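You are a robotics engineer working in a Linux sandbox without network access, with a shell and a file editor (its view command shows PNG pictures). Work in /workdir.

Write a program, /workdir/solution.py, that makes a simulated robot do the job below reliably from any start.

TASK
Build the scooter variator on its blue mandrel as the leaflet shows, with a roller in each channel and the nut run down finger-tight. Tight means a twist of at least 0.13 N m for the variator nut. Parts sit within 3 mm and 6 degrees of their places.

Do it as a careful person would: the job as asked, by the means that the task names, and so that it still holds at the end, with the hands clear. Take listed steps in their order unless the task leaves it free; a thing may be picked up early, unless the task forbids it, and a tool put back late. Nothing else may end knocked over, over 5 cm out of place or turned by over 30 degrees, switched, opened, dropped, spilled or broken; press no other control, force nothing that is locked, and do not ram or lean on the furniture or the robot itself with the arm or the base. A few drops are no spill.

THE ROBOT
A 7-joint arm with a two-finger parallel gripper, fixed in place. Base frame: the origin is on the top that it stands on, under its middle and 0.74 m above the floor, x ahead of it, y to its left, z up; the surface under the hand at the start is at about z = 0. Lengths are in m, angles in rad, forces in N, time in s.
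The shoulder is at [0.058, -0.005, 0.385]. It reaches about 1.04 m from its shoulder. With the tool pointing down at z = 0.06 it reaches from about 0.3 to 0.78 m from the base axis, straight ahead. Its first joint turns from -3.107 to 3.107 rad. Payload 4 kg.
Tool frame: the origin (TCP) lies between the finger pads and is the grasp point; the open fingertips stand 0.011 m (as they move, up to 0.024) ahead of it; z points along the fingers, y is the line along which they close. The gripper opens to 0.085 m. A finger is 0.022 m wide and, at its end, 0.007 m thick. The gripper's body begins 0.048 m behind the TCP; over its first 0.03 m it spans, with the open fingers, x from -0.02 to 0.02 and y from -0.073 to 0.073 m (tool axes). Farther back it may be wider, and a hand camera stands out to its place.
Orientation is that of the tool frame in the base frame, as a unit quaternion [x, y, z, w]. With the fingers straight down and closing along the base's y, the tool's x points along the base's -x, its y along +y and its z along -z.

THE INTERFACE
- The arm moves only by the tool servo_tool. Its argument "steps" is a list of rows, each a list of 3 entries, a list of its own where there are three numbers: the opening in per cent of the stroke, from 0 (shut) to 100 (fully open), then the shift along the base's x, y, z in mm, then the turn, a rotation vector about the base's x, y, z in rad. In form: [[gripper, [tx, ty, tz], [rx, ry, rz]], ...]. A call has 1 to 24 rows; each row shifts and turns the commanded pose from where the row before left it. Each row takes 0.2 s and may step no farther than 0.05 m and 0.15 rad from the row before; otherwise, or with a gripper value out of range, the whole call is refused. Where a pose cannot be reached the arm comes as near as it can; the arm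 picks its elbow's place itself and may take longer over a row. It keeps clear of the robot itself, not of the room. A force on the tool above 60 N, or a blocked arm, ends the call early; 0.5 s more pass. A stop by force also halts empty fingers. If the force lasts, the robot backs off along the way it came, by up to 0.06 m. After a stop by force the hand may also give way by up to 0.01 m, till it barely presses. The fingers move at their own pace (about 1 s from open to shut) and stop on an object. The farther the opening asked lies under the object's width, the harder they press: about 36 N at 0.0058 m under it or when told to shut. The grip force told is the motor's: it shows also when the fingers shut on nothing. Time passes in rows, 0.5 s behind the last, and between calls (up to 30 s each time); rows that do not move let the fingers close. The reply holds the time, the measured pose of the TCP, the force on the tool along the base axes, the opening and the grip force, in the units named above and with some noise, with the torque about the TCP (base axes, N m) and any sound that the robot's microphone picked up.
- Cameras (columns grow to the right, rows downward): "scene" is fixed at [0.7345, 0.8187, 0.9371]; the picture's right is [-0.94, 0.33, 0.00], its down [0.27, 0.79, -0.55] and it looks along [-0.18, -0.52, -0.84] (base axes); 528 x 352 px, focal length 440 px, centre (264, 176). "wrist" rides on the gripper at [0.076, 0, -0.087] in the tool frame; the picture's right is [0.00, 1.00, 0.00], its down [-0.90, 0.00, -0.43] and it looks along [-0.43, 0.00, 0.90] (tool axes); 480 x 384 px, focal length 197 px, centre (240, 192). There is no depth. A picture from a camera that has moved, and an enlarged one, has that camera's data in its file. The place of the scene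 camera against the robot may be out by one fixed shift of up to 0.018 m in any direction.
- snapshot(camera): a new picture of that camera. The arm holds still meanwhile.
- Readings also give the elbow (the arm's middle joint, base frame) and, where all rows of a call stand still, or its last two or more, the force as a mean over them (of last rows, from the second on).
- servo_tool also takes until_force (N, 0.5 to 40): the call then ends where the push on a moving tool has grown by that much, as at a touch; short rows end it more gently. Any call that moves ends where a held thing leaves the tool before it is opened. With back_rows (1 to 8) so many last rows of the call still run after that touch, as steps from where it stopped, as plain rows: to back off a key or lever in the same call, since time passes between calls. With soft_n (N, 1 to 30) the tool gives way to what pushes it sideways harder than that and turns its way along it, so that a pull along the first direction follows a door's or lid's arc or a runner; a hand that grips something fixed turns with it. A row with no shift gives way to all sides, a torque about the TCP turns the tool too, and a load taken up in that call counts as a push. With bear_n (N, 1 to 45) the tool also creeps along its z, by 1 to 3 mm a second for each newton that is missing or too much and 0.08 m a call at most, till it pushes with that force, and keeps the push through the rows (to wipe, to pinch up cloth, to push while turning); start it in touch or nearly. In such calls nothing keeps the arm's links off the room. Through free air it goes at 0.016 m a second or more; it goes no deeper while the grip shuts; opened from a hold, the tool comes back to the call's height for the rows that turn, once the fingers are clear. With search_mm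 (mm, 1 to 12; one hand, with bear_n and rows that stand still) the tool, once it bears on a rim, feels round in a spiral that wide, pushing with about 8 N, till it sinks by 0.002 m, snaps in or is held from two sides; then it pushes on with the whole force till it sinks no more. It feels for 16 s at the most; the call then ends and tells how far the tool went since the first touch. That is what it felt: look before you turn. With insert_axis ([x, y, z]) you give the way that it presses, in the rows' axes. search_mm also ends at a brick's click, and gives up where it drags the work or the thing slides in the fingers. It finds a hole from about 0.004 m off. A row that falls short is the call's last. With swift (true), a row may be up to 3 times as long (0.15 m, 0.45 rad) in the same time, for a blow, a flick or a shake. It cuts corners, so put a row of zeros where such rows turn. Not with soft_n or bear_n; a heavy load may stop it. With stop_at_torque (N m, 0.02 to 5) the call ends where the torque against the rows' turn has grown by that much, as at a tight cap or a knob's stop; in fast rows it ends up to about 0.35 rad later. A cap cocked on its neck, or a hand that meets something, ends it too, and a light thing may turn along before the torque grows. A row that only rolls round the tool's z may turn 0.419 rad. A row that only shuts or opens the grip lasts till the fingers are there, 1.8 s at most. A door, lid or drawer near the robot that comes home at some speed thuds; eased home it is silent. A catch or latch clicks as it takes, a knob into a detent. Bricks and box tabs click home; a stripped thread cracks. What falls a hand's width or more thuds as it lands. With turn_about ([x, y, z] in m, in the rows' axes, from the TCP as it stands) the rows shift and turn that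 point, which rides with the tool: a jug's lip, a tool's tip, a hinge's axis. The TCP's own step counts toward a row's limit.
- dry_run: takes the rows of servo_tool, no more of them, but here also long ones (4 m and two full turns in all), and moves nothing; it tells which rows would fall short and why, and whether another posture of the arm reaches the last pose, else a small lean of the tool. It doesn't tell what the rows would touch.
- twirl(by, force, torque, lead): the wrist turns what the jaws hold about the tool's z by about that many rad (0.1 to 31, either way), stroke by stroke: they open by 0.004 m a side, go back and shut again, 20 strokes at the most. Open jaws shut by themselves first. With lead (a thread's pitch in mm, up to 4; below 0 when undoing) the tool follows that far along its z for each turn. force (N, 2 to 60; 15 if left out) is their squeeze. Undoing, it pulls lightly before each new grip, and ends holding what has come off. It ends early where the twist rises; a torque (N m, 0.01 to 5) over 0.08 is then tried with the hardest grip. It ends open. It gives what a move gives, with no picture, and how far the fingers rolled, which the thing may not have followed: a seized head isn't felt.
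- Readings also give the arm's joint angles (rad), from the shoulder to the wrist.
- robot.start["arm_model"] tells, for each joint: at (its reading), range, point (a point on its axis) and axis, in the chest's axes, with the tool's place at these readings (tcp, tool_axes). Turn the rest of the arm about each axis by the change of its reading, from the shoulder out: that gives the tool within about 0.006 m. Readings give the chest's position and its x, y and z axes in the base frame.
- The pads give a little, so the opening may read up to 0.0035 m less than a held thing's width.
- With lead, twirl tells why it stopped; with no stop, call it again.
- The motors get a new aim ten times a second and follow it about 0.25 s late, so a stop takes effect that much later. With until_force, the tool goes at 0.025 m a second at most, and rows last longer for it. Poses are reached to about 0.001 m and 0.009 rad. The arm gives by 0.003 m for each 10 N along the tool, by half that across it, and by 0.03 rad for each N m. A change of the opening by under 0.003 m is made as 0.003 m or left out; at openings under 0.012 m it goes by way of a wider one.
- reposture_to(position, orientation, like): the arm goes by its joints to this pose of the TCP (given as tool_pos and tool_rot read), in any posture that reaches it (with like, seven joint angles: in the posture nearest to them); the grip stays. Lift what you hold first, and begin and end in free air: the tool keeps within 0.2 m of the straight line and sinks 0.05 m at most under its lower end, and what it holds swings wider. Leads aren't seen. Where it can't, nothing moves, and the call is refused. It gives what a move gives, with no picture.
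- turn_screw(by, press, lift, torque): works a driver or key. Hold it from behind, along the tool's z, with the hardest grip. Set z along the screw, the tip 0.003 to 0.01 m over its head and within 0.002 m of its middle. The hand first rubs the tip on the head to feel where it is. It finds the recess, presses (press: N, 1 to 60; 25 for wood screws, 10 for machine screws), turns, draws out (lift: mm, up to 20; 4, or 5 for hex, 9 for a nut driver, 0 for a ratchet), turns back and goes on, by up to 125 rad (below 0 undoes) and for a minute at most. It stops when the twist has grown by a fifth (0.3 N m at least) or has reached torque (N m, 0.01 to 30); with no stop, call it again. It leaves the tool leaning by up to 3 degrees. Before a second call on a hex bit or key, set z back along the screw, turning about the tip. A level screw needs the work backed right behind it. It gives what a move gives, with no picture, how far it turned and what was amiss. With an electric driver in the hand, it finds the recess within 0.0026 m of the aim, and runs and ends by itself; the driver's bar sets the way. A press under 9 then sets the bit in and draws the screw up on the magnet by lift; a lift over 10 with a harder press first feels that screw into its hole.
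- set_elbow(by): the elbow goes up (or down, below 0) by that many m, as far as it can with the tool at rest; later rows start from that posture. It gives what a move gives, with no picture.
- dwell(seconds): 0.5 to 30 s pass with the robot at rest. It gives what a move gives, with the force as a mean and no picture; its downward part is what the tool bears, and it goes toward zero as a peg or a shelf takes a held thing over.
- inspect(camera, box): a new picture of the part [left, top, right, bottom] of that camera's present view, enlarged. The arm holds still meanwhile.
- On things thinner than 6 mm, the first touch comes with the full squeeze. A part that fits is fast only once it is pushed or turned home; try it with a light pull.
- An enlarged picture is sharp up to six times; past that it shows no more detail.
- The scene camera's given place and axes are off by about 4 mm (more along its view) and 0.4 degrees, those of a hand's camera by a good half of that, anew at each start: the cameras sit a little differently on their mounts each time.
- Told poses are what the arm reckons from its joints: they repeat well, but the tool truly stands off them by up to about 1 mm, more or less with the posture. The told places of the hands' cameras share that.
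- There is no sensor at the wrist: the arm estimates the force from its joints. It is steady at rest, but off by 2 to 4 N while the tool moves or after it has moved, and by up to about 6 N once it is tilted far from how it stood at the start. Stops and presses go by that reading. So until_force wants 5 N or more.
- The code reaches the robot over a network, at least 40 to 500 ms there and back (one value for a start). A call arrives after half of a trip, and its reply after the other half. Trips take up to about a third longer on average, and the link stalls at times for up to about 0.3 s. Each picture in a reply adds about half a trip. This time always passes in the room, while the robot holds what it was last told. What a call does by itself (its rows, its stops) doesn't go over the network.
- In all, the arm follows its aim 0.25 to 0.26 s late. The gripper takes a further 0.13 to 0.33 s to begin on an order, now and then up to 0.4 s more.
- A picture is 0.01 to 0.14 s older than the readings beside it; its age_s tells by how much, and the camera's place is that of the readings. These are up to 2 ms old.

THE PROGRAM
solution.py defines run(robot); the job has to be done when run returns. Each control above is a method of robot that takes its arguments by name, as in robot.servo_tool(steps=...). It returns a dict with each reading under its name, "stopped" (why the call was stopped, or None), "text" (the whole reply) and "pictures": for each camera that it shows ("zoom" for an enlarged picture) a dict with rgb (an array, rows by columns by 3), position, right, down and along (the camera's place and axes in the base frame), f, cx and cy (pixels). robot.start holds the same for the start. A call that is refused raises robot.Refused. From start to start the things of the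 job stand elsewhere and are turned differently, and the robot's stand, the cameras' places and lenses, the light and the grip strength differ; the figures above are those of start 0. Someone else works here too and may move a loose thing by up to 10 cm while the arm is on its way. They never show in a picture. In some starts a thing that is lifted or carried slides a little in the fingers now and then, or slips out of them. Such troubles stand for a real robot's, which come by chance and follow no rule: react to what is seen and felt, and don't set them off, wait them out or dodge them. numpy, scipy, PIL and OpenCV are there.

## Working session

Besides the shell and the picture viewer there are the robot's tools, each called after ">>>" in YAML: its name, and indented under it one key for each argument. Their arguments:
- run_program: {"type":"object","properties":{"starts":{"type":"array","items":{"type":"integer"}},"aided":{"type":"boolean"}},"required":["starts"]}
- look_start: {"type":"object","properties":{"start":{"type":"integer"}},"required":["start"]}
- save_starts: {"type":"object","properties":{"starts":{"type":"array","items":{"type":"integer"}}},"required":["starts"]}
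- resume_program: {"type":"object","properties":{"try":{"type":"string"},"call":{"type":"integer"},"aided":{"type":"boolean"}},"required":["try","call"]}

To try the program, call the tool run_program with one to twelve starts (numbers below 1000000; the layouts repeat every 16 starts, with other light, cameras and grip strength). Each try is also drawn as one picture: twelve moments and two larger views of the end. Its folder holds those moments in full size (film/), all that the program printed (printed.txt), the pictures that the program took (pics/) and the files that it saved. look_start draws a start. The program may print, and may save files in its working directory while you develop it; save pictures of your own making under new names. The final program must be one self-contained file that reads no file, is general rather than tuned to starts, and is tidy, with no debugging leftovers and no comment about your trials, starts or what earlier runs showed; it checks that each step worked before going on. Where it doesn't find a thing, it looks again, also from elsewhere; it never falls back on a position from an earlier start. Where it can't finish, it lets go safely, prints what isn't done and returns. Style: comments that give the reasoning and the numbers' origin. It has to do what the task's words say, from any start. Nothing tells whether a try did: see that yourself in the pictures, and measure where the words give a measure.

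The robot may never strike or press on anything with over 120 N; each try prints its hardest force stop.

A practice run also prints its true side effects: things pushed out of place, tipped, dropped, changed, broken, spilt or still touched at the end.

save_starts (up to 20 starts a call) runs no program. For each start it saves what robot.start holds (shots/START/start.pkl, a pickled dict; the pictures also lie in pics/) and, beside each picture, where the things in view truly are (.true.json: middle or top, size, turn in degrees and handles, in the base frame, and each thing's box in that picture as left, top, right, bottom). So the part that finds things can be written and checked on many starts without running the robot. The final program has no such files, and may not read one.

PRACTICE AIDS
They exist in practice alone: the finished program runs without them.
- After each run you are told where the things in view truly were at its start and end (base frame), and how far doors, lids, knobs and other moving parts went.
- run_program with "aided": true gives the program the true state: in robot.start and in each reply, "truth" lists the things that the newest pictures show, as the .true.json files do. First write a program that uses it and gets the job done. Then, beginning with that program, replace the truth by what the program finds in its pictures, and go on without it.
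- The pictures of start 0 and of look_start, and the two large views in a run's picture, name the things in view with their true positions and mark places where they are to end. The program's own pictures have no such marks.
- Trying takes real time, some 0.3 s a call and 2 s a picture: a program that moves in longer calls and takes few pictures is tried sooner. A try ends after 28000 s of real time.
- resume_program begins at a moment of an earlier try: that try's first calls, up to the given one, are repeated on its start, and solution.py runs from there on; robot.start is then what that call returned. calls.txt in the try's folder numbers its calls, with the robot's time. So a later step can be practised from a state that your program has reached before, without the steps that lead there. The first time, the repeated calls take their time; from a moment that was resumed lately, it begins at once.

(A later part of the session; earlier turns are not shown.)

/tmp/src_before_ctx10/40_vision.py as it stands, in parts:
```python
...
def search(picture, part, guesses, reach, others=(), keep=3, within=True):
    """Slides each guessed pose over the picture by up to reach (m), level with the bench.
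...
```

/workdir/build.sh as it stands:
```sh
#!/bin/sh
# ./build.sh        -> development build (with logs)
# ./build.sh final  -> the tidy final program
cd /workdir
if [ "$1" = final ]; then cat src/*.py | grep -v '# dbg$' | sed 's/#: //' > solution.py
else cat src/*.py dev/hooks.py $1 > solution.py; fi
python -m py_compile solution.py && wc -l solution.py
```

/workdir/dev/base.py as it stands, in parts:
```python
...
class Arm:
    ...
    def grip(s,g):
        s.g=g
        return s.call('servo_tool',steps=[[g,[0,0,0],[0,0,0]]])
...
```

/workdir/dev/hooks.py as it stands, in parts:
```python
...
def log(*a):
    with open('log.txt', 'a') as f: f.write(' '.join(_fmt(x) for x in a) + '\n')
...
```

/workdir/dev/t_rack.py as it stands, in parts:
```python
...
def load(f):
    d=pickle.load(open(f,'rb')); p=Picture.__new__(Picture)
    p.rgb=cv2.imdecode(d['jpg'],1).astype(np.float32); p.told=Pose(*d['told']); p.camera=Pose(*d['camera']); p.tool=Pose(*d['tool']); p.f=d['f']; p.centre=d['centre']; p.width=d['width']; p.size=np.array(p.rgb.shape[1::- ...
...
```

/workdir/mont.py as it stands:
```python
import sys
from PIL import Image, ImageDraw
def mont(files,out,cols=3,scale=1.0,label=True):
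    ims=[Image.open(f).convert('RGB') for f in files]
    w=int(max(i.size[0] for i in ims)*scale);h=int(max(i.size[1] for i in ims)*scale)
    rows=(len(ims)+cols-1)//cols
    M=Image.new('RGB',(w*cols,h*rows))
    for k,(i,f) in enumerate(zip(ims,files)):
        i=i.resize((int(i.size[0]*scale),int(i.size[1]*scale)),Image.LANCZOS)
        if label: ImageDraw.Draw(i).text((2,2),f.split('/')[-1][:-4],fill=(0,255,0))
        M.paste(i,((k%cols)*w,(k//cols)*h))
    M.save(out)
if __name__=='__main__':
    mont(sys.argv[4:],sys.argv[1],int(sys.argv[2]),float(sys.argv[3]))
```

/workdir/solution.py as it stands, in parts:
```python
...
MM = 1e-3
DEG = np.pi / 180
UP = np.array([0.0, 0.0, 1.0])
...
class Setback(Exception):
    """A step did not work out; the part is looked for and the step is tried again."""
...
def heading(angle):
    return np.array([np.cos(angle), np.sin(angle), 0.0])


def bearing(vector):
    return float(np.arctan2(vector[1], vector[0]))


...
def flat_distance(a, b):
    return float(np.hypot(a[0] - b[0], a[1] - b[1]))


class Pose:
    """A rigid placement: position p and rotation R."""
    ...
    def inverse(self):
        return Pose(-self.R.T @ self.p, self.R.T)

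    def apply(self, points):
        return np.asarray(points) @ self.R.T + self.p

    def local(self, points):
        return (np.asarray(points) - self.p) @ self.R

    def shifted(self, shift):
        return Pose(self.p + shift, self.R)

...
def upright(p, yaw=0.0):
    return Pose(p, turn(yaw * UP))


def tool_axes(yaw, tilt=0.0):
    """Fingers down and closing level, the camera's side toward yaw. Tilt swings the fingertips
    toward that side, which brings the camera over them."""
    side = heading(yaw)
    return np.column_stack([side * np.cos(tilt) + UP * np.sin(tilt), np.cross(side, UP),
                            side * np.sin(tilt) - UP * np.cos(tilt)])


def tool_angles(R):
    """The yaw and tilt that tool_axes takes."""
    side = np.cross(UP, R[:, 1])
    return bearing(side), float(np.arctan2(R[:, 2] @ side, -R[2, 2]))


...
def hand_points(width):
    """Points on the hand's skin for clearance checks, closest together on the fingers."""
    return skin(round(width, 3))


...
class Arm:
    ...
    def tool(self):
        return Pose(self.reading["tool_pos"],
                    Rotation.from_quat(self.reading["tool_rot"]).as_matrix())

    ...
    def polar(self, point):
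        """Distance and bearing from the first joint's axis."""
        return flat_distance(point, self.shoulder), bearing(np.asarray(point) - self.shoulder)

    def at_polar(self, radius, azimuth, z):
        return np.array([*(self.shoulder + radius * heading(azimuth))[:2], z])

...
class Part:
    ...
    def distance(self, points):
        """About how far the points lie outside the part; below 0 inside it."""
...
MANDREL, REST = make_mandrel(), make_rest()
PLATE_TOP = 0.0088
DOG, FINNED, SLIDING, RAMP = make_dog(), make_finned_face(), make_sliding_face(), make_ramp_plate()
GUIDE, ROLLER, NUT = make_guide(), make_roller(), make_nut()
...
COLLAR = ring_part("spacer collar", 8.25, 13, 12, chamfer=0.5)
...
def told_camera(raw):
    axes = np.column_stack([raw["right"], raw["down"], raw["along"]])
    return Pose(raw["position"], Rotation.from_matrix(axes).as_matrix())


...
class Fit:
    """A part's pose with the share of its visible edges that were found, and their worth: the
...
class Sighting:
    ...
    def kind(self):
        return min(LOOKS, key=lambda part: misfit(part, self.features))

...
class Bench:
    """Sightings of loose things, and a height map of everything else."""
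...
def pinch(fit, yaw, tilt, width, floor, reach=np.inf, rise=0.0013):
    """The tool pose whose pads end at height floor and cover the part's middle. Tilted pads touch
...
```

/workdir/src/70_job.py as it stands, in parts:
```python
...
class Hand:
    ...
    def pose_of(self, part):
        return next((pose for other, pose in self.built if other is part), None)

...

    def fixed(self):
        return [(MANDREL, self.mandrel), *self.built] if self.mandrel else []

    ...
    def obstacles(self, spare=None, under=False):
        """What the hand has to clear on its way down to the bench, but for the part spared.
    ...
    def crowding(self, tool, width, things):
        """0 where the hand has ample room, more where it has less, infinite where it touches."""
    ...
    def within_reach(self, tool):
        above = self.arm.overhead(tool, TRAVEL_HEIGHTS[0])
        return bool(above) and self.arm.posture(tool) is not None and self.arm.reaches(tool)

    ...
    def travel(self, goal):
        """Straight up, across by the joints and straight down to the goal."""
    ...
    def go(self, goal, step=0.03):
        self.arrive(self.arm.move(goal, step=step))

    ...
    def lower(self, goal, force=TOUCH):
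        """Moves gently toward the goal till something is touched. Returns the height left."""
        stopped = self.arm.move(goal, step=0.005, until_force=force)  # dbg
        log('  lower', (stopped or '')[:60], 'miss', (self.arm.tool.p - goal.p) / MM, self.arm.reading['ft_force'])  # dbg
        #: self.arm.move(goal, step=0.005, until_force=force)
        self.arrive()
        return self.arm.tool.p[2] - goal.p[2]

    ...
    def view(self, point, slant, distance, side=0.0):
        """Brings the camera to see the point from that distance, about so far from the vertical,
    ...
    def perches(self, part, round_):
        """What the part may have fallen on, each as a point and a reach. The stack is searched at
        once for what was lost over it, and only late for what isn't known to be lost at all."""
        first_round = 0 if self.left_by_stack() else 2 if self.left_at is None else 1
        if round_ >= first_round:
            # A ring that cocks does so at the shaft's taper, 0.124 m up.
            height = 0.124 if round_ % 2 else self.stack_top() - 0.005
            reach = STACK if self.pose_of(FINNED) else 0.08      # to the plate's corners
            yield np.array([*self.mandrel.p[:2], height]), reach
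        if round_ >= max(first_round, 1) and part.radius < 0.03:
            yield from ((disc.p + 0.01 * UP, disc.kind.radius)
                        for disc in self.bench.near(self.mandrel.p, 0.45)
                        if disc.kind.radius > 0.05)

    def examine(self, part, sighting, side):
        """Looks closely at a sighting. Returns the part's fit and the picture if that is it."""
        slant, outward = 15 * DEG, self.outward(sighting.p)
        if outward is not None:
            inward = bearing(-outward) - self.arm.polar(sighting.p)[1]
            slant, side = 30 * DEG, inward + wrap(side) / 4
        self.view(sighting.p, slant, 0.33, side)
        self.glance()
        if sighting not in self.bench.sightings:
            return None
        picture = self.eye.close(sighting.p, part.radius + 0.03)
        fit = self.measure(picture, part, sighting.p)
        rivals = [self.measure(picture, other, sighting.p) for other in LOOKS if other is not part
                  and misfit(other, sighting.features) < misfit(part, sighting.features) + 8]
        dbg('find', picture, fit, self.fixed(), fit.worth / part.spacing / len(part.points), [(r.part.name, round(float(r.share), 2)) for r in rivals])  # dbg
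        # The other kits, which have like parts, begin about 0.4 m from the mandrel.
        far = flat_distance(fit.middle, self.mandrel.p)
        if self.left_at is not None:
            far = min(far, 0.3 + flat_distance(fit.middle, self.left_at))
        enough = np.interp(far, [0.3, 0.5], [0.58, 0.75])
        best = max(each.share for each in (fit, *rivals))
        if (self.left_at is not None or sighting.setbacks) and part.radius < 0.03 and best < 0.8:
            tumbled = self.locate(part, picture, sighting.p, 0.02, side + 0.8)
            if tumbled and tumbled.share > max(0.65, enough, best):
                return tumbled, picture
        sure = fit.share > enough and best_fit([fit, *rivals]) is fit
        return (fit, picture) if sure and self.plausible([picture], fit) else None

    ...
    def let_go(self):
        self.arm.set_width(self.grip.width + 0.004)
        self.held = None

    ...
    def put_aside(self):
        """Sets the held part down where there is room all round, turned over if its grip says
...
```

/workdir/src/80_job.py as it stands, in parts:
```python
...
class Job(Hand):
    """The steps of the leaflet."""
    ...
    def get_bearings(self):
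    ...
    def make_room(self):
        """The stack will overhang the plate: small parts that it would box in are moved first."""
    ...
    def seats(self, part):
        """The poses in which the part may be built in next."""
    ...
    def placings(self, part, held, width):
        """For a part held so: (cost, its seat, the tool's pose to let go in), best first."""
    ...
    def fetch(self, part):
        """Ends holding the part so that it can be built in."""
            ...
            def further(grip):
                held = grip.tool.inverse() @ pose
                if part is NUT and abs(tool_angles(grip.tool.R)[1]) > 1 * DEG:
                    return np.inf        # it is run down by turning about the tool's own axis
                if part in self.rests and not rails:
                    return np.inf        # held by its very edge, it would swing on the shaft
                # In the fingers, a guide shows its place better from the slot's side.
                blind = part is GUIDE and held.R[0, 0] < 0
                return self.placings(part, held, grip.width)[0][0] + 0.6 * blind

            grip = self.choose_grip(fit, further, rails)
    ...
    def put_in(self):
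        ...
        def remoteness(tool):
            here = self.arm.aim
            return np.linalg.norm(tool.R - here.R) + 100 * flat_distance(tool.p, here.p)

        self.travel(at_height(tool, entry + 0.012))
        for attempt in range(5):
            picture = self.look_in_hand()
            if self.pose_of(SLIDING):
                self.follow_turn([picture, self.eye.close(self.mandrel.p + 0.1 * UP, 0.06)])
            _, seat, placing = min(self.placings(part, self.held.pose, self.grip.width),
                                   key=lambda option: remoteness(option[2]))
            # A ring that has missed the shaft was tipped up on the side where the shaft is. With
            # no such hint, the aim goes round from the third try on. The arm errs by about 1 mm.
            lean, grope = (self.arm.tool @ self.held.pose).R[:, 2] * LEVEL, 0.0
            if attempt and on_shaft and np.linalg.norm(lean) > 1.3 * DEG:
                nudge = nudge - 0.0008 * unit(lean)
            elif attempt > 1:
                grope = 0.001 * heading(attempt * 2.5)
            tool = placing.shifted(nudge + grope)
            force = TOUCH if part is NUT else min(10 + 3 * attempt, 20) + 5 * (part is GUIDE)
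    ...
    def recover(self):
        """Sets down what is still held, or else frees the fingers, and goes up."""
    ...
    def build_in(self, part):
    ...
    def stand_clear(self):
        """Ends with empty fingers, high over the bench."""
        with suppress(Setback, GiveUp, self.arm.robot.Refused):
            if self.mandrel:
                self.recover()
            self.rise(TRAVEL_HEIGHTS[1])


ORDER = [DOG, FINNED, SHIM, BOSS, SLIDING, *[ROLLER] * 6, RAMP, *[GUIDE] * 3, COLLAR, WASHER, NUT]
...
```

View /workdir/pics/s237b.png

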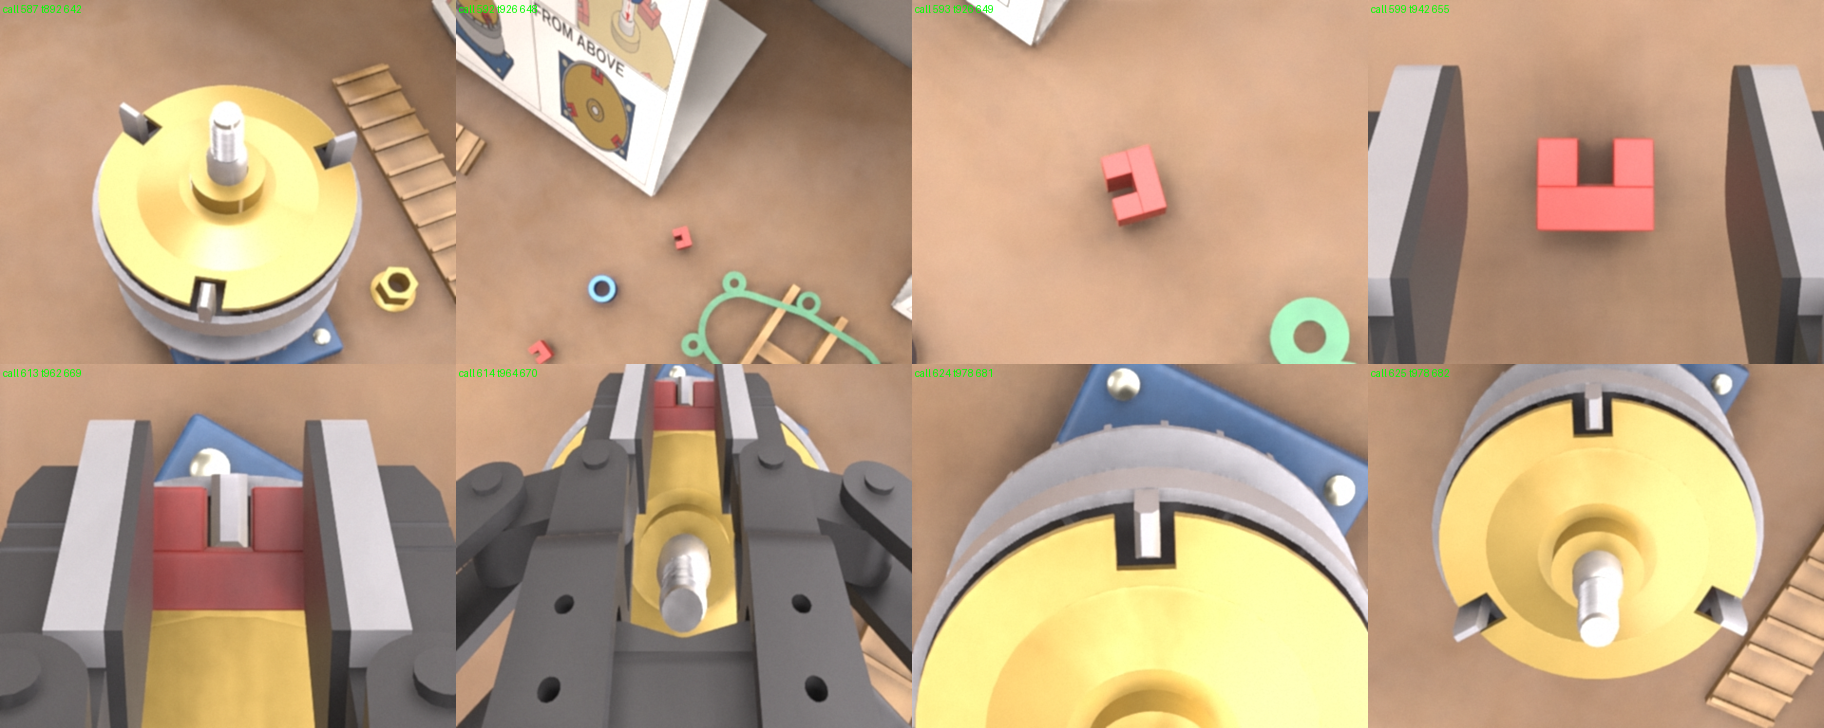

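View /workdir/pics/s234.png

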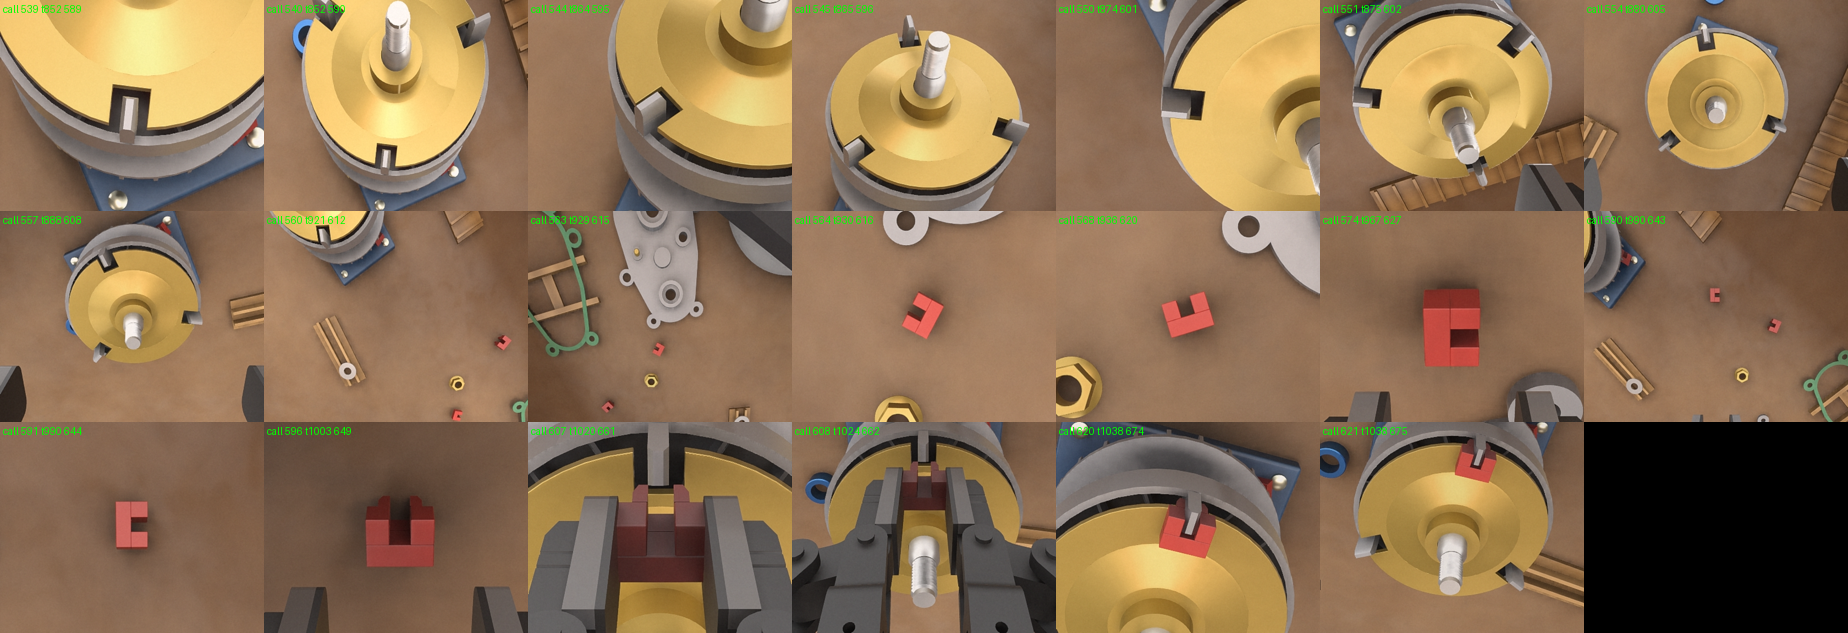

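```bash
cd /workdir && awk '$2>930 && $2<1050' runs/058_start234/calls.txt | tr '\n' ';'; cat > dev/peek.py <<'EOF'
import numpy as np
def run(robot):
    s = robot.start
    print({k: v for k, v in s.items() if k not in ('pictures', 'arm_model', 'truth')})
    r = robot.inspect(camera='wrist', box=[190, 150, 290, 230])
    r = robot.inspect(camera='wrist', box=[140, 110, 340, 270])
    print(r.get('truth'))
    robot.snapshot(camera='scene')
EOF
cp dev/peek.py solution.py
```

```text
565 932.6 s dry_run;566 934.7 s reposture_to;567 936.1 s servo_tool;568 936.2 s inspect;569 953.0 s dry_run;570 954.8 s servo_tool;571 956.0 s servo_tool;572 964.9 s reposture_to;573 966.7 s servo_tool;574 966.9 s inspect;575 967.9 s servo_tool;576 969.8 s servo_tool;577 971.2 s servo_tool;578 972.7 s servo_tool;579 973.0 s dry_run;580 973.8 s servo_tool;581 977.9 s servo_tool;582 978.8 s reposture_to;583 979.7 s servo_tool;584 982.3 s servo_tool;585 984.3 s servo_tool;586 985.7 s servo_tool;587 985.9 s dry_run;588 987.7 s servo_tool;589 990.1 s reposture_to;590 990.2 s inspect;591 990.5 s inspect;592 994.2 s dry_run;593 995.6 s servo_tool;594 1000.9 s reposture_to;595 1003.0 s servo_tool;596 1003.1 s inspect;597 1004.2 s servo_tool;598 1006.0 s servo_tool;599 1007.7 s servo_tool;600 1009.1 s servo_tool;601 1010.1 s servo_tool;602 1012.2 s servo_tool;603 1013.5 s servo_tool;604 1015.8 s servo_tool;605 1018.7 s reposture_to;606 1019.6 s servo_tool;607 1019.7 s inspect;608 1023.6 s inspect;609 1025.6 s servo_tool;610 1026.9 s servo_tool;611 1027.7 s servo_tool;612 1029.0 s servo_tool;613 1030.0 s servo_tool;614 1031.6 s servo_tool;615 1033.5 s servo_tool;616 1033.6 s dry_run;617 1034.7 s servo_tool;618 1036.6 s reposture_to;619 1037.5 s servo_tool;620 1037.6 s inspect;621 1037.8 s inspect;622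 1041.1 s dry_run;623 1044.7 s reposture_to;624 1044.8 s inspect;625 1045.1 s inspect;626 1048.4 s dry_run;
```

>>> resume_program:
  try: "058_start237"
  call: 618
  aided: true

```text
start 237: the program ran to its end; ended at 973 s after 3 calls; force stops 0; side effects: none; picture: runs/059_start237/film.png
truly, at the start (base frame, m): starter dog middle [0.114, 0.582, 0.005], turned -98.0 degrees; finned drive face middle [0.155, 0.821, 0.016], turned -65.0 degrees; copper shim middle [0.16, 0.474, 0.015], turned -98.0 degrees; long drive boss middle [0.272, 0.699, 0.018], turned 33.0 degrees; sliding face middle [0.366, 0.817, 0.021], turned -78.0 degrees; roller weight middle [0.381, 0.716, 0.01], turned 112.0 degrees; roller weight middle [0.468, 0.632, 0.01], turned 143.0 degrees; roller weight middle [0.355, 0.61, 0.01], turned -36.0 degrees; roller weight middle [0.373, 0.258, 0.01], turned -154.0 degrees; roller weight middle [0.454, 0.338, 0.01], turned -27.0 degrees; roller weight middle [0.399, 0.607, 0.01], turned -38.0 degrees; ramp plate middle [0.315, 0.446, 0.009], turned -156.0 degrees; slide guide middle [0.478, 0.281, 0.008], turned 139.0 degrees; slide guide middle [0.273, 0.295, 0.008], turned 74.0 degrees; slide guide middle [0.314, 0.333, 0.008], turned 160.0 degrees; spacer collar middle [0.396, 0.318, 0.006], turned -56.0 degrees
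truly, at the end (base frame, m): finned drive face middle [0.295, 0.6, 0.05], turned -96.0 degrees; sliding face middle [0.295, 0.6, 0.088], turned -93.0 degrees; ramp plate middle [0.295, 0.6, 0.107], turned -95.0 degrees; slide guide middle [0.272, 0.633, 0.108], turned 100.0 degrees; slide guide middle [0.273, 0.295, 0.008], turned 74.0 degrees; slide guide middle [0.314, 0.333, 0.008], turned 160.0 degrees; spacer collar middle [0.396, 0.318, 0.006], turned -56.0 degrees; steel washer middle [0.152, 0.414, 0.015], turned -98.0 degrees; variator nut middle [0.383, 0.564, 0.007], turned -83.0 degrees; roller holder middle [0.435, 0.605, 0.004], turned -90.0 degrees; shim rest middle [0.156, 0.444, 0.007], turned -98.0 degrees; variator leaflet middle [0.599, 0.536, 0.133], turned -92.0 degrees
': [0.3041, 0.262, 0.6059], "joints allow a turn about the tool's z of": [5.236, -2.618], 'chest position': [-0.0, -0.0001, 0.3849], 'chest axes': [[1.0, 0.0, 0.0], [0.0, 1.0, 0.0], [0.0, 0.0, 1.0]]}
[{'name': 'starter dog', 'centre': [0.295, 0.6, 0.029], 'size': [0.045, 0.045, 0.01], 'yaw': -127.0, 'tilt': 0, 'foot_top_z': [0.024, 0.034]}, {'name': 'finned drive face', 'centre': [0.295, 0.6, 0.05], 'size': [0.116, 0.116, 0.031], 'yaw': -96.0, 'tilt': 0, 'foot_top_z': [0.034, 0.065]}, {'name': 'copper shim', 'centre': [0.295, 0.6, 0.066], 'size': [0.03, 0.03, 0.002], 'yaw': -123.0, 'tilt': 0, 'foot_top_z': [0.065, 0.067]}, {'name': 'long drive boss', 'centre': [0.295, 0.6, 0.085], 'size': [0.024, 0.024, 0.035], 'yaw': -1.0, 'tilt': 0, 'foot_top_z': [0.067, 0.102]}, {'name': 'sliding face', 'centre': [0.295, 0.6, 0.088], 'size': [0.116, 0.115, 0.042], 'yaw': -93.0, 'tilt': 0, 'foot_top_z': [0.067, 0.109]}, {'name': 'roller weight', 'centre': [0.319, 0.613, 0.088], 'size': [0.02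, 0.015, 0.02], 'yaw': 27.0, 'tilt': 16, 'foot_top_z': [0.076, 0.101]}, {'name': 'roller weight', 'centre': [0.271, 0.587, 0.088], 'size': [0.02, 0.015, 0.02], 'yaw': -153.0, 'tilt': 52, 'foot_top_z': [0.074, 0.102]}, {'name': 'roller weight', 'centre': [0.273, 0.615, 0.088], 'size': [0.02, 0.015, 0.02], 'yaw': -33.0, 'tilt': 7, 'foot_top_z': [0.077, 0.099]}, {'name': 'roller weight', 'centre': [0.296, 0.627, 0.088], 'size': [0.02, 0.015, 0.02], 'yaw': -93.0, 'tilt': 18, 'foot_top_z': [0.076, 0.101]}, {'name': 'roller weight', 'centre': [0.493, 0.564, 0.01], 'size': [0.02, 0.015, 0.02], 'yaw': -2.0, 'tilt': 94, 'foot_top_z': [-0.001, 0.021]}, {'name': 'roller weight', 'centre': [0.318, 0.585, 0.088], 'size': [0.02, 0.015, 0.02], 'yaw': -33.0, 'tilt': 29, 'foot_top_z': [0.075, 0.102]}, {'name': 'ramp plate', 'centre': [0.295, 0.6, 0.107], 'size': [0.108, 0.108, 0.017], 'yaw': -95.0, 'tilt': 0, 'foot_top_z': [0.098, 0.115]}, {'name': 'slide guide', 'centre': [0.272, 0.633, 0.108], 'size': [0.014, 0.018, 0.016], 'yaw': 100.0, 'tilt': 64, 'foot_top_z': [0.098, 0.118]}, {'name': 'slide guide', 'centre': [0.273, 0.295, 0.008], 'size': [0.014, 0.018, 0.016], 'yaw': 74.0, 'tilt': 0, 'foot_top_z': [0.0, 0.016]}, {'name': 'slide guide', 'centre': [0.314, 0.333, 0.008], 'size': [0.014, 0.018, 0.016], 'yaw': 160.0, 'tilt': 0, 'foot_top_z': [0.0, 0.016]}, {'name': 'spacer collar', 'centre': [0.396, 0.318, 0.006], 'size': [0.026, 0.026, 0.012], 'yaw': -56.0, 'tilt': 0, 'foot_top_z': [0.0, 0.012]}]
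```

```bash
cd /workdir && head -c 1200 runs/059_start237/printed.txt; ls runs/059_start237/pics; python mont.py pics/p237.png 3 1.0 runs/059_start237/pics/*_zoom.png runs/059_start237/pics/*[1-9]_scene.png
```

```text
{'stopped': None, 'text': "time: 972.9\ntool_pos: [0.276, 0.6331, 0.1403]\ntool_rot: [0.458, 0.803, 0.198, -0.326]\nft_force: [3.0, 2.6, 1.9]\nmean force: [2.83, 2.28, 2.81]\ntorque: [-0.43, 0.21, 0.5]\nwidth: 0.0221\ngrip_force: 0.0\njoint angles: [0.838, 1.021, -0.182, 1.477, -1.122, 0.621, 2.135]\nelbow: [0.3041, 0.262, 0.6059]\njoints allow a turn about the tool's z of: [5.236, -2.618]\nchest position: [-0.0, -0.0001, 0.3849]\nchest axes: [[1.0, 0.0, 0.0], [0.0, 1.0, 0.0], [0.0, 0.0, 1.0]]", 'time': 972.9, 'tool_pos': [0.276, 0.6331, 0.1403], 'tool_rot': [0.458, 0.803, 0.198, -0.326], 'ft_force': [3.0, 2.6, 1.9], 'mean force': [2.83, 2.28, 2.81], 'torque': [-0.43, 0.21, 0.5], 'width': 0.0221, 'grip_force': 0.0, 'joint angles': [0.838, 1.021, -0.182, 1.477, -1.122, 0.621, 2.135], 'elbow': [0.3041, 0.262, 0.6059], "joints allow a turn about the tool's z of": [5.236, -2.618], 'chest position': [-0.0, -0.0001, 0.3849], 'chest axes': [[1.0, 0.0, 0.0], [0.0, 1.0, 0.0], [0.0, 0.0, 1.0]]}
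[{'name': 'starter dog', 'centre': [0.295, 0.6, 0.029], 'size': [0.045, 0.045, 0.01], 'yaw': -127.0, 'tilt': 0, 'foot_top_z': [0.024, 0.034]}, {'name': 'finned drive face', 'centre': [0.295, 0.6, 0.05673_zoom.json
673_zoom.png
674_zoom.json
674_zoom.png
675_scene.json
675_scene.png
```

View /workdir/pics/p237.png

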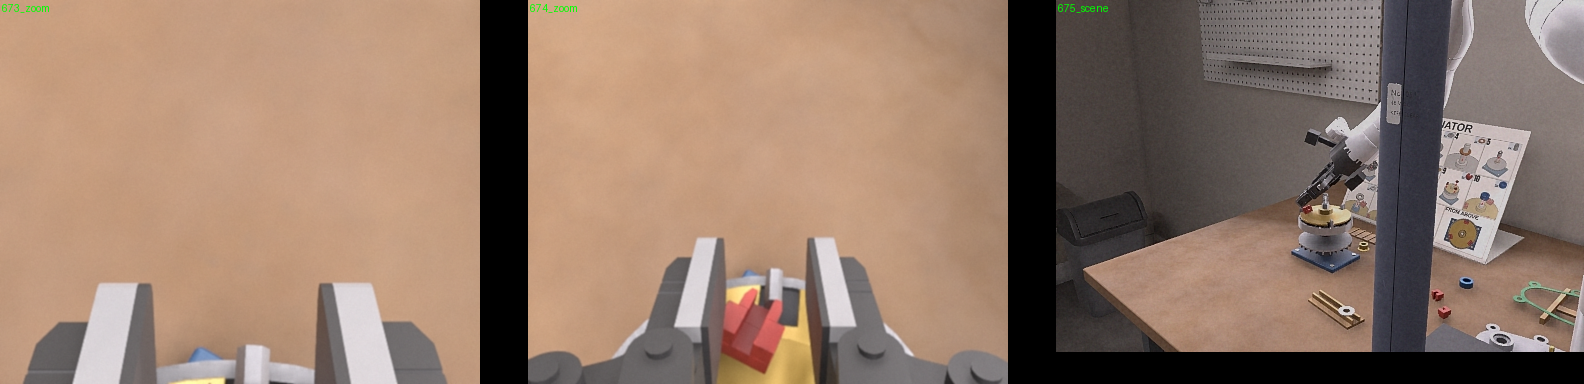

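```bash
cd /workdir && ./build.sh final && cat runs/058_start237/printed.txt | cut -c1-200; cat > dev/fall.py <<'EOF'
import sys; sys.path.insert(0, '/workdir')
from solution import *
import pickle
class R: start = pickle.load(open('/workdir/shots/13/start.pkl', 'rb'))
job = Job(R); job.mandrel = upright([0.295, 0.6, 0], -90*DEG)
job.built = [(SLIDING, upright([0.295, 0.6, 0.067], -91*DEG))]
for part in (GUIDE, ROLLER):
  for side in (0, np.pi):
    out = []
    for tilt in range(-40, 61, 5):
        if part is GUIDE:
            fit = Fit(GUIDE, upright([0, 0, 0])); w = 0.018
            held = pinch(fit, side, tilt*DEG, w, 0.009).inverse() @ fit.pose
            seat = job.seats(GUIDE)[0]; tool = seat @ held.inverse()
            pts = job.mandrel.local(tool.apply(hand_points(w)))
            out.append('%d:%.1f' % (tilt, MANDREL.distance(pts).min()/MM))
    print(part.name, side, *out)
# the real try: told tool pose in the in-hand picture
import json
j = json.load(open('/workdir/runs/058_start237/pics/669_zoom.json')); print(j)
cam = told_camera(j); print('camera dip from vertical', np.degrees(np.arccos(-cam.R[2,2])))
EOF
python dev/fall.py; grep -n -A32 "def placings" src/80_job.py
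```

```text
2297 solution.py
Not finished: no slide guide was found. Still to do: fit the slide guide, fit the spacer collar, fit the washer, fit the nut, run the nut down.
slide guide 0 -40:25.2 -35:24.4 -30:23.8 -25:23.4 -20:23.5 -15:24.1 -10:26.2 -5:24.9 0:22.3 5:17.4 10:16.2 15:14.0 20:10.9 25:7.9 30:4.9 35:1.9 40:0.3 45:0.1 50:0.1 55:-0.7 60:-1.8
slide guide 3.141592653589793 -40:0.3 -35:1.9 -30:4.9 -25:7.9 -20:10.9 -15:14.0 -10:16.2 -5:17.4 0:22.3 5:24.9 10:26.2 15:24.1 20:23.5 25:23.4 30:23.8 35:24.4 40:25.2 45:26.2 50:27.4 55:28.7 60:30.1
roller 0
roller 3.141592653589793
{'position': [0.2697, 0.647, 0.2689], 'right': [0.8668, 0.4987, -0.0043], 'down': [0.4907, -0.8544, -0.1711], 'along': [-0.0891, 0.1461, -0.9852], 'f': 1180.2, 'cx': 246.0, 'cy': -42.0, 'age_s': 0.035}
camera dip from vertical 9.854191292141332
190:    def placings(self, part, held, width):
191-        """For a part held so: (cost, its seat, the tool's pose to let go in), best first."""
192-        options = []
193-        for seat in self.seats(part):
194-            if part is ROLLER:
195-                # The fingers are too wide for the channel: they stop 1.5 mm over its ribs and as
196-                # far from the hub, and the roller drops in.
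197-                outward, tools = seat.R[:, 0], []
198-                tips = seat.apply(part.middle) + 0.0028 * outward + 0.0025 * UP
199-                for swing in (0, np.pi):
200-                    tool = fingertips_at(tips, seat.yaw + swing, 0.0, width)
201-                    off = (tips - (tool @ held).apply(part.middle)) * LEVEL
202-                    tools.append(tool.shifted(off - min(off @ outward, 0.001) * outward))
203-            else:
204-                tools = [seat @ held.inverse()]
205-            for tool in tools:
206-                points = self.mandrel.local(tool.apply(hand_points(width)))
207-                points = points[np.hypot(points[:, 0], points[:, 1]) < 0.02]
208-                # The palm must not come down on the shaft, nor the fingers on the hub under the
209-                # shim, which is as wide as that. The part slides the rest of the way.
210-                fall = 0.008 * (part is SHIM)
211-                while len(points) and MANDREL.distance(points + fall * UP).min() < 0.0012:
212-                    fall += 0.002
213-                tool = tool.shifted((fall + 0.002 * (fall > 0)) * UP)
214-                cost = self.crowding(tool, width + 0.005, []) + self.awkwardness(tool) + 10 * fall
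215-                stretched = self.arm.posture(tool.shifted(0.1 * UP)) is None
216-                if stretched or (fall and part in (ROLLER, GUIDE)):
217-                    cost = np.inf
218-                options.append((cost, seat, tool))
219-        return sorted(options, key=lambda option: option[0])
220-
221-    def fetch(self, part):
222-        """Ends holding the part so that it can be built in."""
```

```bash
cd /workdir; python - <<'EOF'
import glob, re, collections
hi = []; tilts = collections.Counter()
for f in sorted(glob.glob('runs/0[3-5]*/log.txt')):
    part = None; tilt = None
    for l in open(f):
        if l.startswith('=='): part = l.split()[1]
        m = re.search(r'grip cost (\S+) yaw/tilt (\S+) (\S+) open \S+ turn (\S+)', l)
        if m: tilt = m.group(3); 
        if m and part == 'slide' and m.group(4) == 'None': tilts[round(float(tilt))] += 1
        m = re.search(r'reached (\S+) over seat; left (\S+)', l)
        if m and part in ('slide', 'roller') and float(m.group(2)) < 2 and float(m.group(1)) > (3 if part == 'slide' else 9): hi.append((f, part, tilt, m.groups()))
print(hi); print(sorted(tilts.items()))
EOF
cat dev/perch.py; grep -n -A62 "def locate" src/70_job.py | sed -n 38,70p
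```

```text
[('runs/032_start117/log.txt', 'roller', '-5', ('9.28', '0.338')), ('runs/037_start151/log.txt', 'slide', '35', ('3.82', '-0.161')), ('runs/041_start157/log.txt', 'slide', '35', ('10.1', '0.174')), ('runs/044_start174/log.txt', 'roller', '0', ('9.9', '-0.182')), ('runs/045_start183/log.txt', 'roller', '10', ('9.88', '0.045')), ('runs/045_start183/log.txt', 'slide', '35', ('11.4', '-0.584'))]
[(-30, 3), (-20, 7), (-15, 23), (-10, 14), (-5, 20), (-3, 1), (0, 144), (5, 3), (10, 5), (15, 1), (20, 5), (25, 1), (30, 3), (35, 5)]
# dev only: lays a roller on the loose ramp plate, forgets it, and has the program fetch it again
def run(robot):
    job = Job(robot)
    job.get_bearings(); job.placings = lambda *a: [(0.0,)]
    ramp, _ = job.find(RAMP)
    job.fetch(ROLLER)
    seed = int(abs(job.mandrel.p[0]) * 1e4)
    r, floor = [(0.046, 0.003), (0.030, 0.005)][seed % 2]
    yaw, tilt = tool_angles(job.arm.aim.R)
    az = job.arm.polar(ramp.middle)[1]
    angles = ramp.pose.yaw + np.array([60, 180, 300]) * DEG
    a = min(angles, key=lambda a: abs(wrap(a - az, np.pi)))
    spot = ramp.middle * LEVEL + r * heading(a) + UP * (floor + 0.0105)
    R = tool_axes(az + wrap(a - az, np.pi), tilt)
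    tool = Pose(spot - R @ job.held.middle, R)
    job.travel(tool.shifted(0.04 * UP)); job.lower(tool); job.let_go(); job.go(tool.shifted(0.05 * UP)); job.recover()
    log('PERCHED', spot / MM, 'r', r, 't', job.arm.reading['time'])
    cands = Bench.candidates
    Bench.candidates = lambda self, part, near: [s for s in cands(self, part, near) if flat_distance(s.p, ramp.middle) < 0.075]
    job.left_at = job.arm.at_polar(0.3, az + 1.0, 0.0)
    for attempt in range(4):
        log('==', 'roller', attempt, 't', job.arm.reading['time'])
        try:
            job.fetch(ROLLER); print('fetched', attempt); job.put_aside(); break
        except Setback as s:
            print(s); log('SETBACK', s)
        except GiveUp as s:
            print(s); break
        job.recover()
    job.stand_clear()
316-        sunk = min(other.distance(pose.local(corners)).min() for other, pose in self.fixed())
317-        return edges and hue and min(sunk, corners[:, 2].min()) > -0.003
318-
319-    def look_on(self, part, point, reach, side):
320-        """Returns the part's fit and the picture if it lies or hangs on something within reach
321-        of the point and 30 mm of its height."""
322-        with suppress(Setback):
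323-            self.view(point, 10 * DEG, 0.26, side + np.pi)
324-            picture = self.eye.close(point, reach + 0.015)
325-            fit = self.locate(part, picture, point, reach, side)
326-            # Off the stack lie other parts too, so a fit there has to be beyond doubt.
327-            if fit and (self.on_stack(fit.middle) or fit.share > 0.75):
328-                return fit, picture
329-        return None
330-
331-    def perches(self, part, round_):
332-        """What the part may have fallen on, each as a point and a reach. The stack is searched at
333-        once for what was lost over it, and only late for what isn't known to be lost at all."""
334-        first_round = 0 if self.left_by_stack() else 2 if self.left_at is None else 1
335-        if round_ >= first_round:
336-            # A ring that cocks does so at the shaft's taper, 0.124 m up.
337-            height = 0.124 if round_ % 2 else self.stack_top() - 0.005
338-            reach = STACK if self.pose_of(FINNED) else 0.08      # to the plate's corners
339-            yield np.array([*self.mandrel.p[:2], height]), reach
340-        if round_ >= max(first_round, 1) and part.radius < 0.03:
341-            yield from ((disc.p + 0.01 * UP, disc.kind.radius)
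```

```bash
cd /workdir && cp -r src src_bak_ctx11 && python - <<'EOF'
def sub(p, a, b):
    s = open(p).read(); assert s.count(a) == 1, (p, a, s.count(a)); open(p, 'w').write(s.replace(a, b))
J, H = 'src/80_job.py', 'src/70_job.py'
sub(J, '''    def placings(self, part, held, width):
        """For a part held so: (cost, its seat, the tool's pose to let go in), best first."""
''', '''    def placings(self, part, held, width, spare=0.0):
        """For a part held so: (cost, its seat, the tool's pose to let go in), best first. spare
        is extra room between hand and shaft."""
''')
sub(J, "MANDREL.distance(points + fall * UP).min() < 0.0012:", "MANDREL.distance(points + fall * UP).min() < 0.0012 + spare:")
sub(J, '''                return self.placings(part, held, grip.width)[0][0] + 0.6 * blind
''', '''                # It has to be led all the way down, even if it comes to sit 3 mm otherwise.
                spare = 0.003 * (part is GUIDE)
                return self.placings(part, held, grip.width, spare)[0][0] + 0.6 * blind
''')
sub(J, '''            _, seat, placing = min(self.placings(part, self.held.pose, self.grip.width),
                                   key=lambda option: remoteness(option[2]))
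''', '''            cost, seat, placing = min(self.placings(part, self.held.pose, self.grip.width),
                                      key=lambda option: remoteness(option[2]))
            if cost == np.inf and not on_shaft:
                raise Setback("held like this, it can't be led into its place")
''')
sub(H, '''    def fixed(self):
''', '''    def inward(self, point):
        """For a point under the stack's rim, the side to view it from; None for any other."""
        outward = self.outward(point)
        return None if outward is None else bearing(-outward) - self.arm.polar(point)[1]

    def fixed(self):
''')
sub(H, '''        slant, outward = 15 * DEG, self.outward(sighting.p)
        if outward is not None:
            inward = bearing(-outward) - self.arm.polar(sighting.p)[1]
            slant, side''', '''        slant, inward = 15 * DEG, self.inward(sighting.p)
        if inward is not None:
            slant, side''')
sub(H, '''        with suppress(Setback):
            self.view(point, 10 * DEG, 0.26, side + np.pi)
''', '''        slant, first_side, inward = 10 * DEG, side + np.pi, self.inward(point)
        if inward is not None:
            slant, first_side, side = 45 * DEG, inward, inward + side / 2
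        with suppress(Setback):
            self.view(point, slant, 0.26, first_side)
''')
sub(H, '''                        if disc.kind.radius > 0.05)
''', '''                        if disc.kind.radius > 0.05)
            if self.pose_of(FINNED):         # on the plate, where the stack hides it from above
                yield from ((self.mandrel.apply(0.055 * heading(angle * DEG) + 0.017 * UP), 0.03)
                            for angle in range(30, 360, 60))
''')
EOF
cat > dev/under.py <<'EOF'
# dev only: lays a small part on the plate, builds the discs over it, and has the program fetch it
def run(robot):
    job = Job(robot)
    job.get_bearings(); job.make_room()
    seed = int(abs(robot.start['tool_pos'][0]) * 1e4 + abs(job.mandrel.p[0]) * 1e3)
    rng = np.random.default_rng(seed)
    part = [GUIDE, ROLLER, NUT, GUIDE, COLLAR, GUIDE][seed % 6]
    placings, job.placings = job.placings, lambda *a: [(0.0,)]
    job.fetch(part)
    tilt = tool_angles(job.arm.aim.R)[1]
    things = job.obstacles()[1:]
    for _ in range(200):
        local = np.array([rng.uniform(-.052, .052), rng.uniform(-.036, .036), 0])
        if not 0.046 < np.hypot(*local[:2]) or np.hypot(abs(local[0]) - .0523, abs(local[1]) - .0351) < 0.0175: continue
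        spot = job.mandrel.apply(local) + UP * (PLATE_TOP + 0.0005 + (0.01 if part is ROLLER else part.height / 2))
        R = tool_axes(job.arm.polar(spot)[1] + rng.uniform(-2, 2), tilt)
        tool = Pose(spot - R @ job.held.middle, R)
        pts = job.mandrel.local(tool.apply(hand_points(job.grip.width + 0.004)))
        screws = np.hypot(abs(pts[:, 0]) - .0523, abs(pts[:, 1]) - .0351)[pts[:, 2] < 0.013]
        if job.crowding(tool, job.grip.width + 0.005, things) < 1 and MANDREL.distance(pts[pts[:, 2] > 0.02]).min() > 0.005 and (not len(screws) or screws.min() > 0.006) and job.within_reach(tool): break
    job.travel(tool.shifted(0.04 * UP)); job.lower(tool); job.let_go(); job.go(tool.shifted(0.05 * UP)); job.recover()
    log('UNDER', part.name, spot / MM, 'local', local / MM, 't', job.arm.reading['time']); print(part.name, np.round(local / MM), np.round(spot / MM))
    job.placings = placings
    for p in ORDER[:5]: job.build_in(p)
    job.placings = lambda *a: [(0.0,)]
    cands = Bench.candidates
    Bench.candidates = lambda self, part, near: [s for s in cands(self, part, near) if flat_distance(s.p, job.mandrel.p) < 0.072 or job.left_at is not None and flat_distance(s.p, job.left_at) < 0.03]
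    job.left_at = job.arm.at_polar(0.3, job.arm.polar(spot)[1] + 1.0, 0.0); job.perched = []
    for attempt in range(6):
        log('==', 'under', attempt, 't', job.arm.reading['time'])
        try:
            job.fetch(part); print('fetched', attempt); job.put_aside(); break
        except Setback as s:
            print(s); log('SETBACK', s)
        except GiveUp as s:
            print(s); break
        job.recover()
    job.stand_clear()
EOF
cat src/*.py | grep -v '# dbg$' | sed 's/#: //' | awk 'length>100'; ./build.sh dev/under.py; sed -n 60,100p dev/hooks.py
```

```text
2472 solution.py
    for key in ('arm_model', 'chest position'): start.setdefault(key, first[key])
    log('RESUME', case)
    def eye_init(self, arm):
        self.arm, self.raw, self.told, self.mount = arm, dict(st['raw'], rgb=np.zeros((384, 480, 3))), Pose(*st['told']), Pose(*st['mount'])
        self.places = [[self.told.p, Rotation.from_matrix(self.told.R).as_rotvec()]] * 3
    Eye.__init__ = eye_init
    def bearings(self):
        _CALLS[0] = case['call']; _N[0] = 500
        self.arm.opening, self.mandrel = min(100.0, 100 * self.arm.width / STROKE), Pose(*st['mandrel'])
        self.built = [(_PARTS[n], Pose(*w)) for n, w in st['built']]
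        B = self.bench; B.chroma = st['chroma']; B.gaps = [g.astype(np.float32) for g in st['gaps']]
        B.heights = Bench.LEVELS[np.minimum((B.gaps[0] <= 0).sum(0), len(Bench.LEVELS) - 1)]
        for d in st['sightings']:
            s = Sighting(0, 0, 0); s.__dict__.update(d); B.sightings.append(s)
        self.resumed = case
    Job.get_bearings = bearings
    Job.make_room = lambda self: None
    del ORDER[:len(st['built'])]
    if case.get('parts'):
        del ORDER[case['parts']:]
        Job.run_nut_down = lambda self: None
    if case.get('left_at'):
        fetch0 = Job.fetch
        def fetch(self, part):
            if 'left_at' in case:
                self.left_at = np.array(case.pop('left_at')) * [1, 1, 0]
                if flat_distance(self.left_at, self.mandrel.p) > 0.07:
                    self.bench.add(Sighting(self.left_at, np.array(LOOKS[part][:4]), 1e-3))
            return fetch0(self, part)
        Job.fetch = fetch
_run0 = run
def run(robot):
    if robot.start['time'] > 1: _resume(robot.start)
    return _run0(robot)
```

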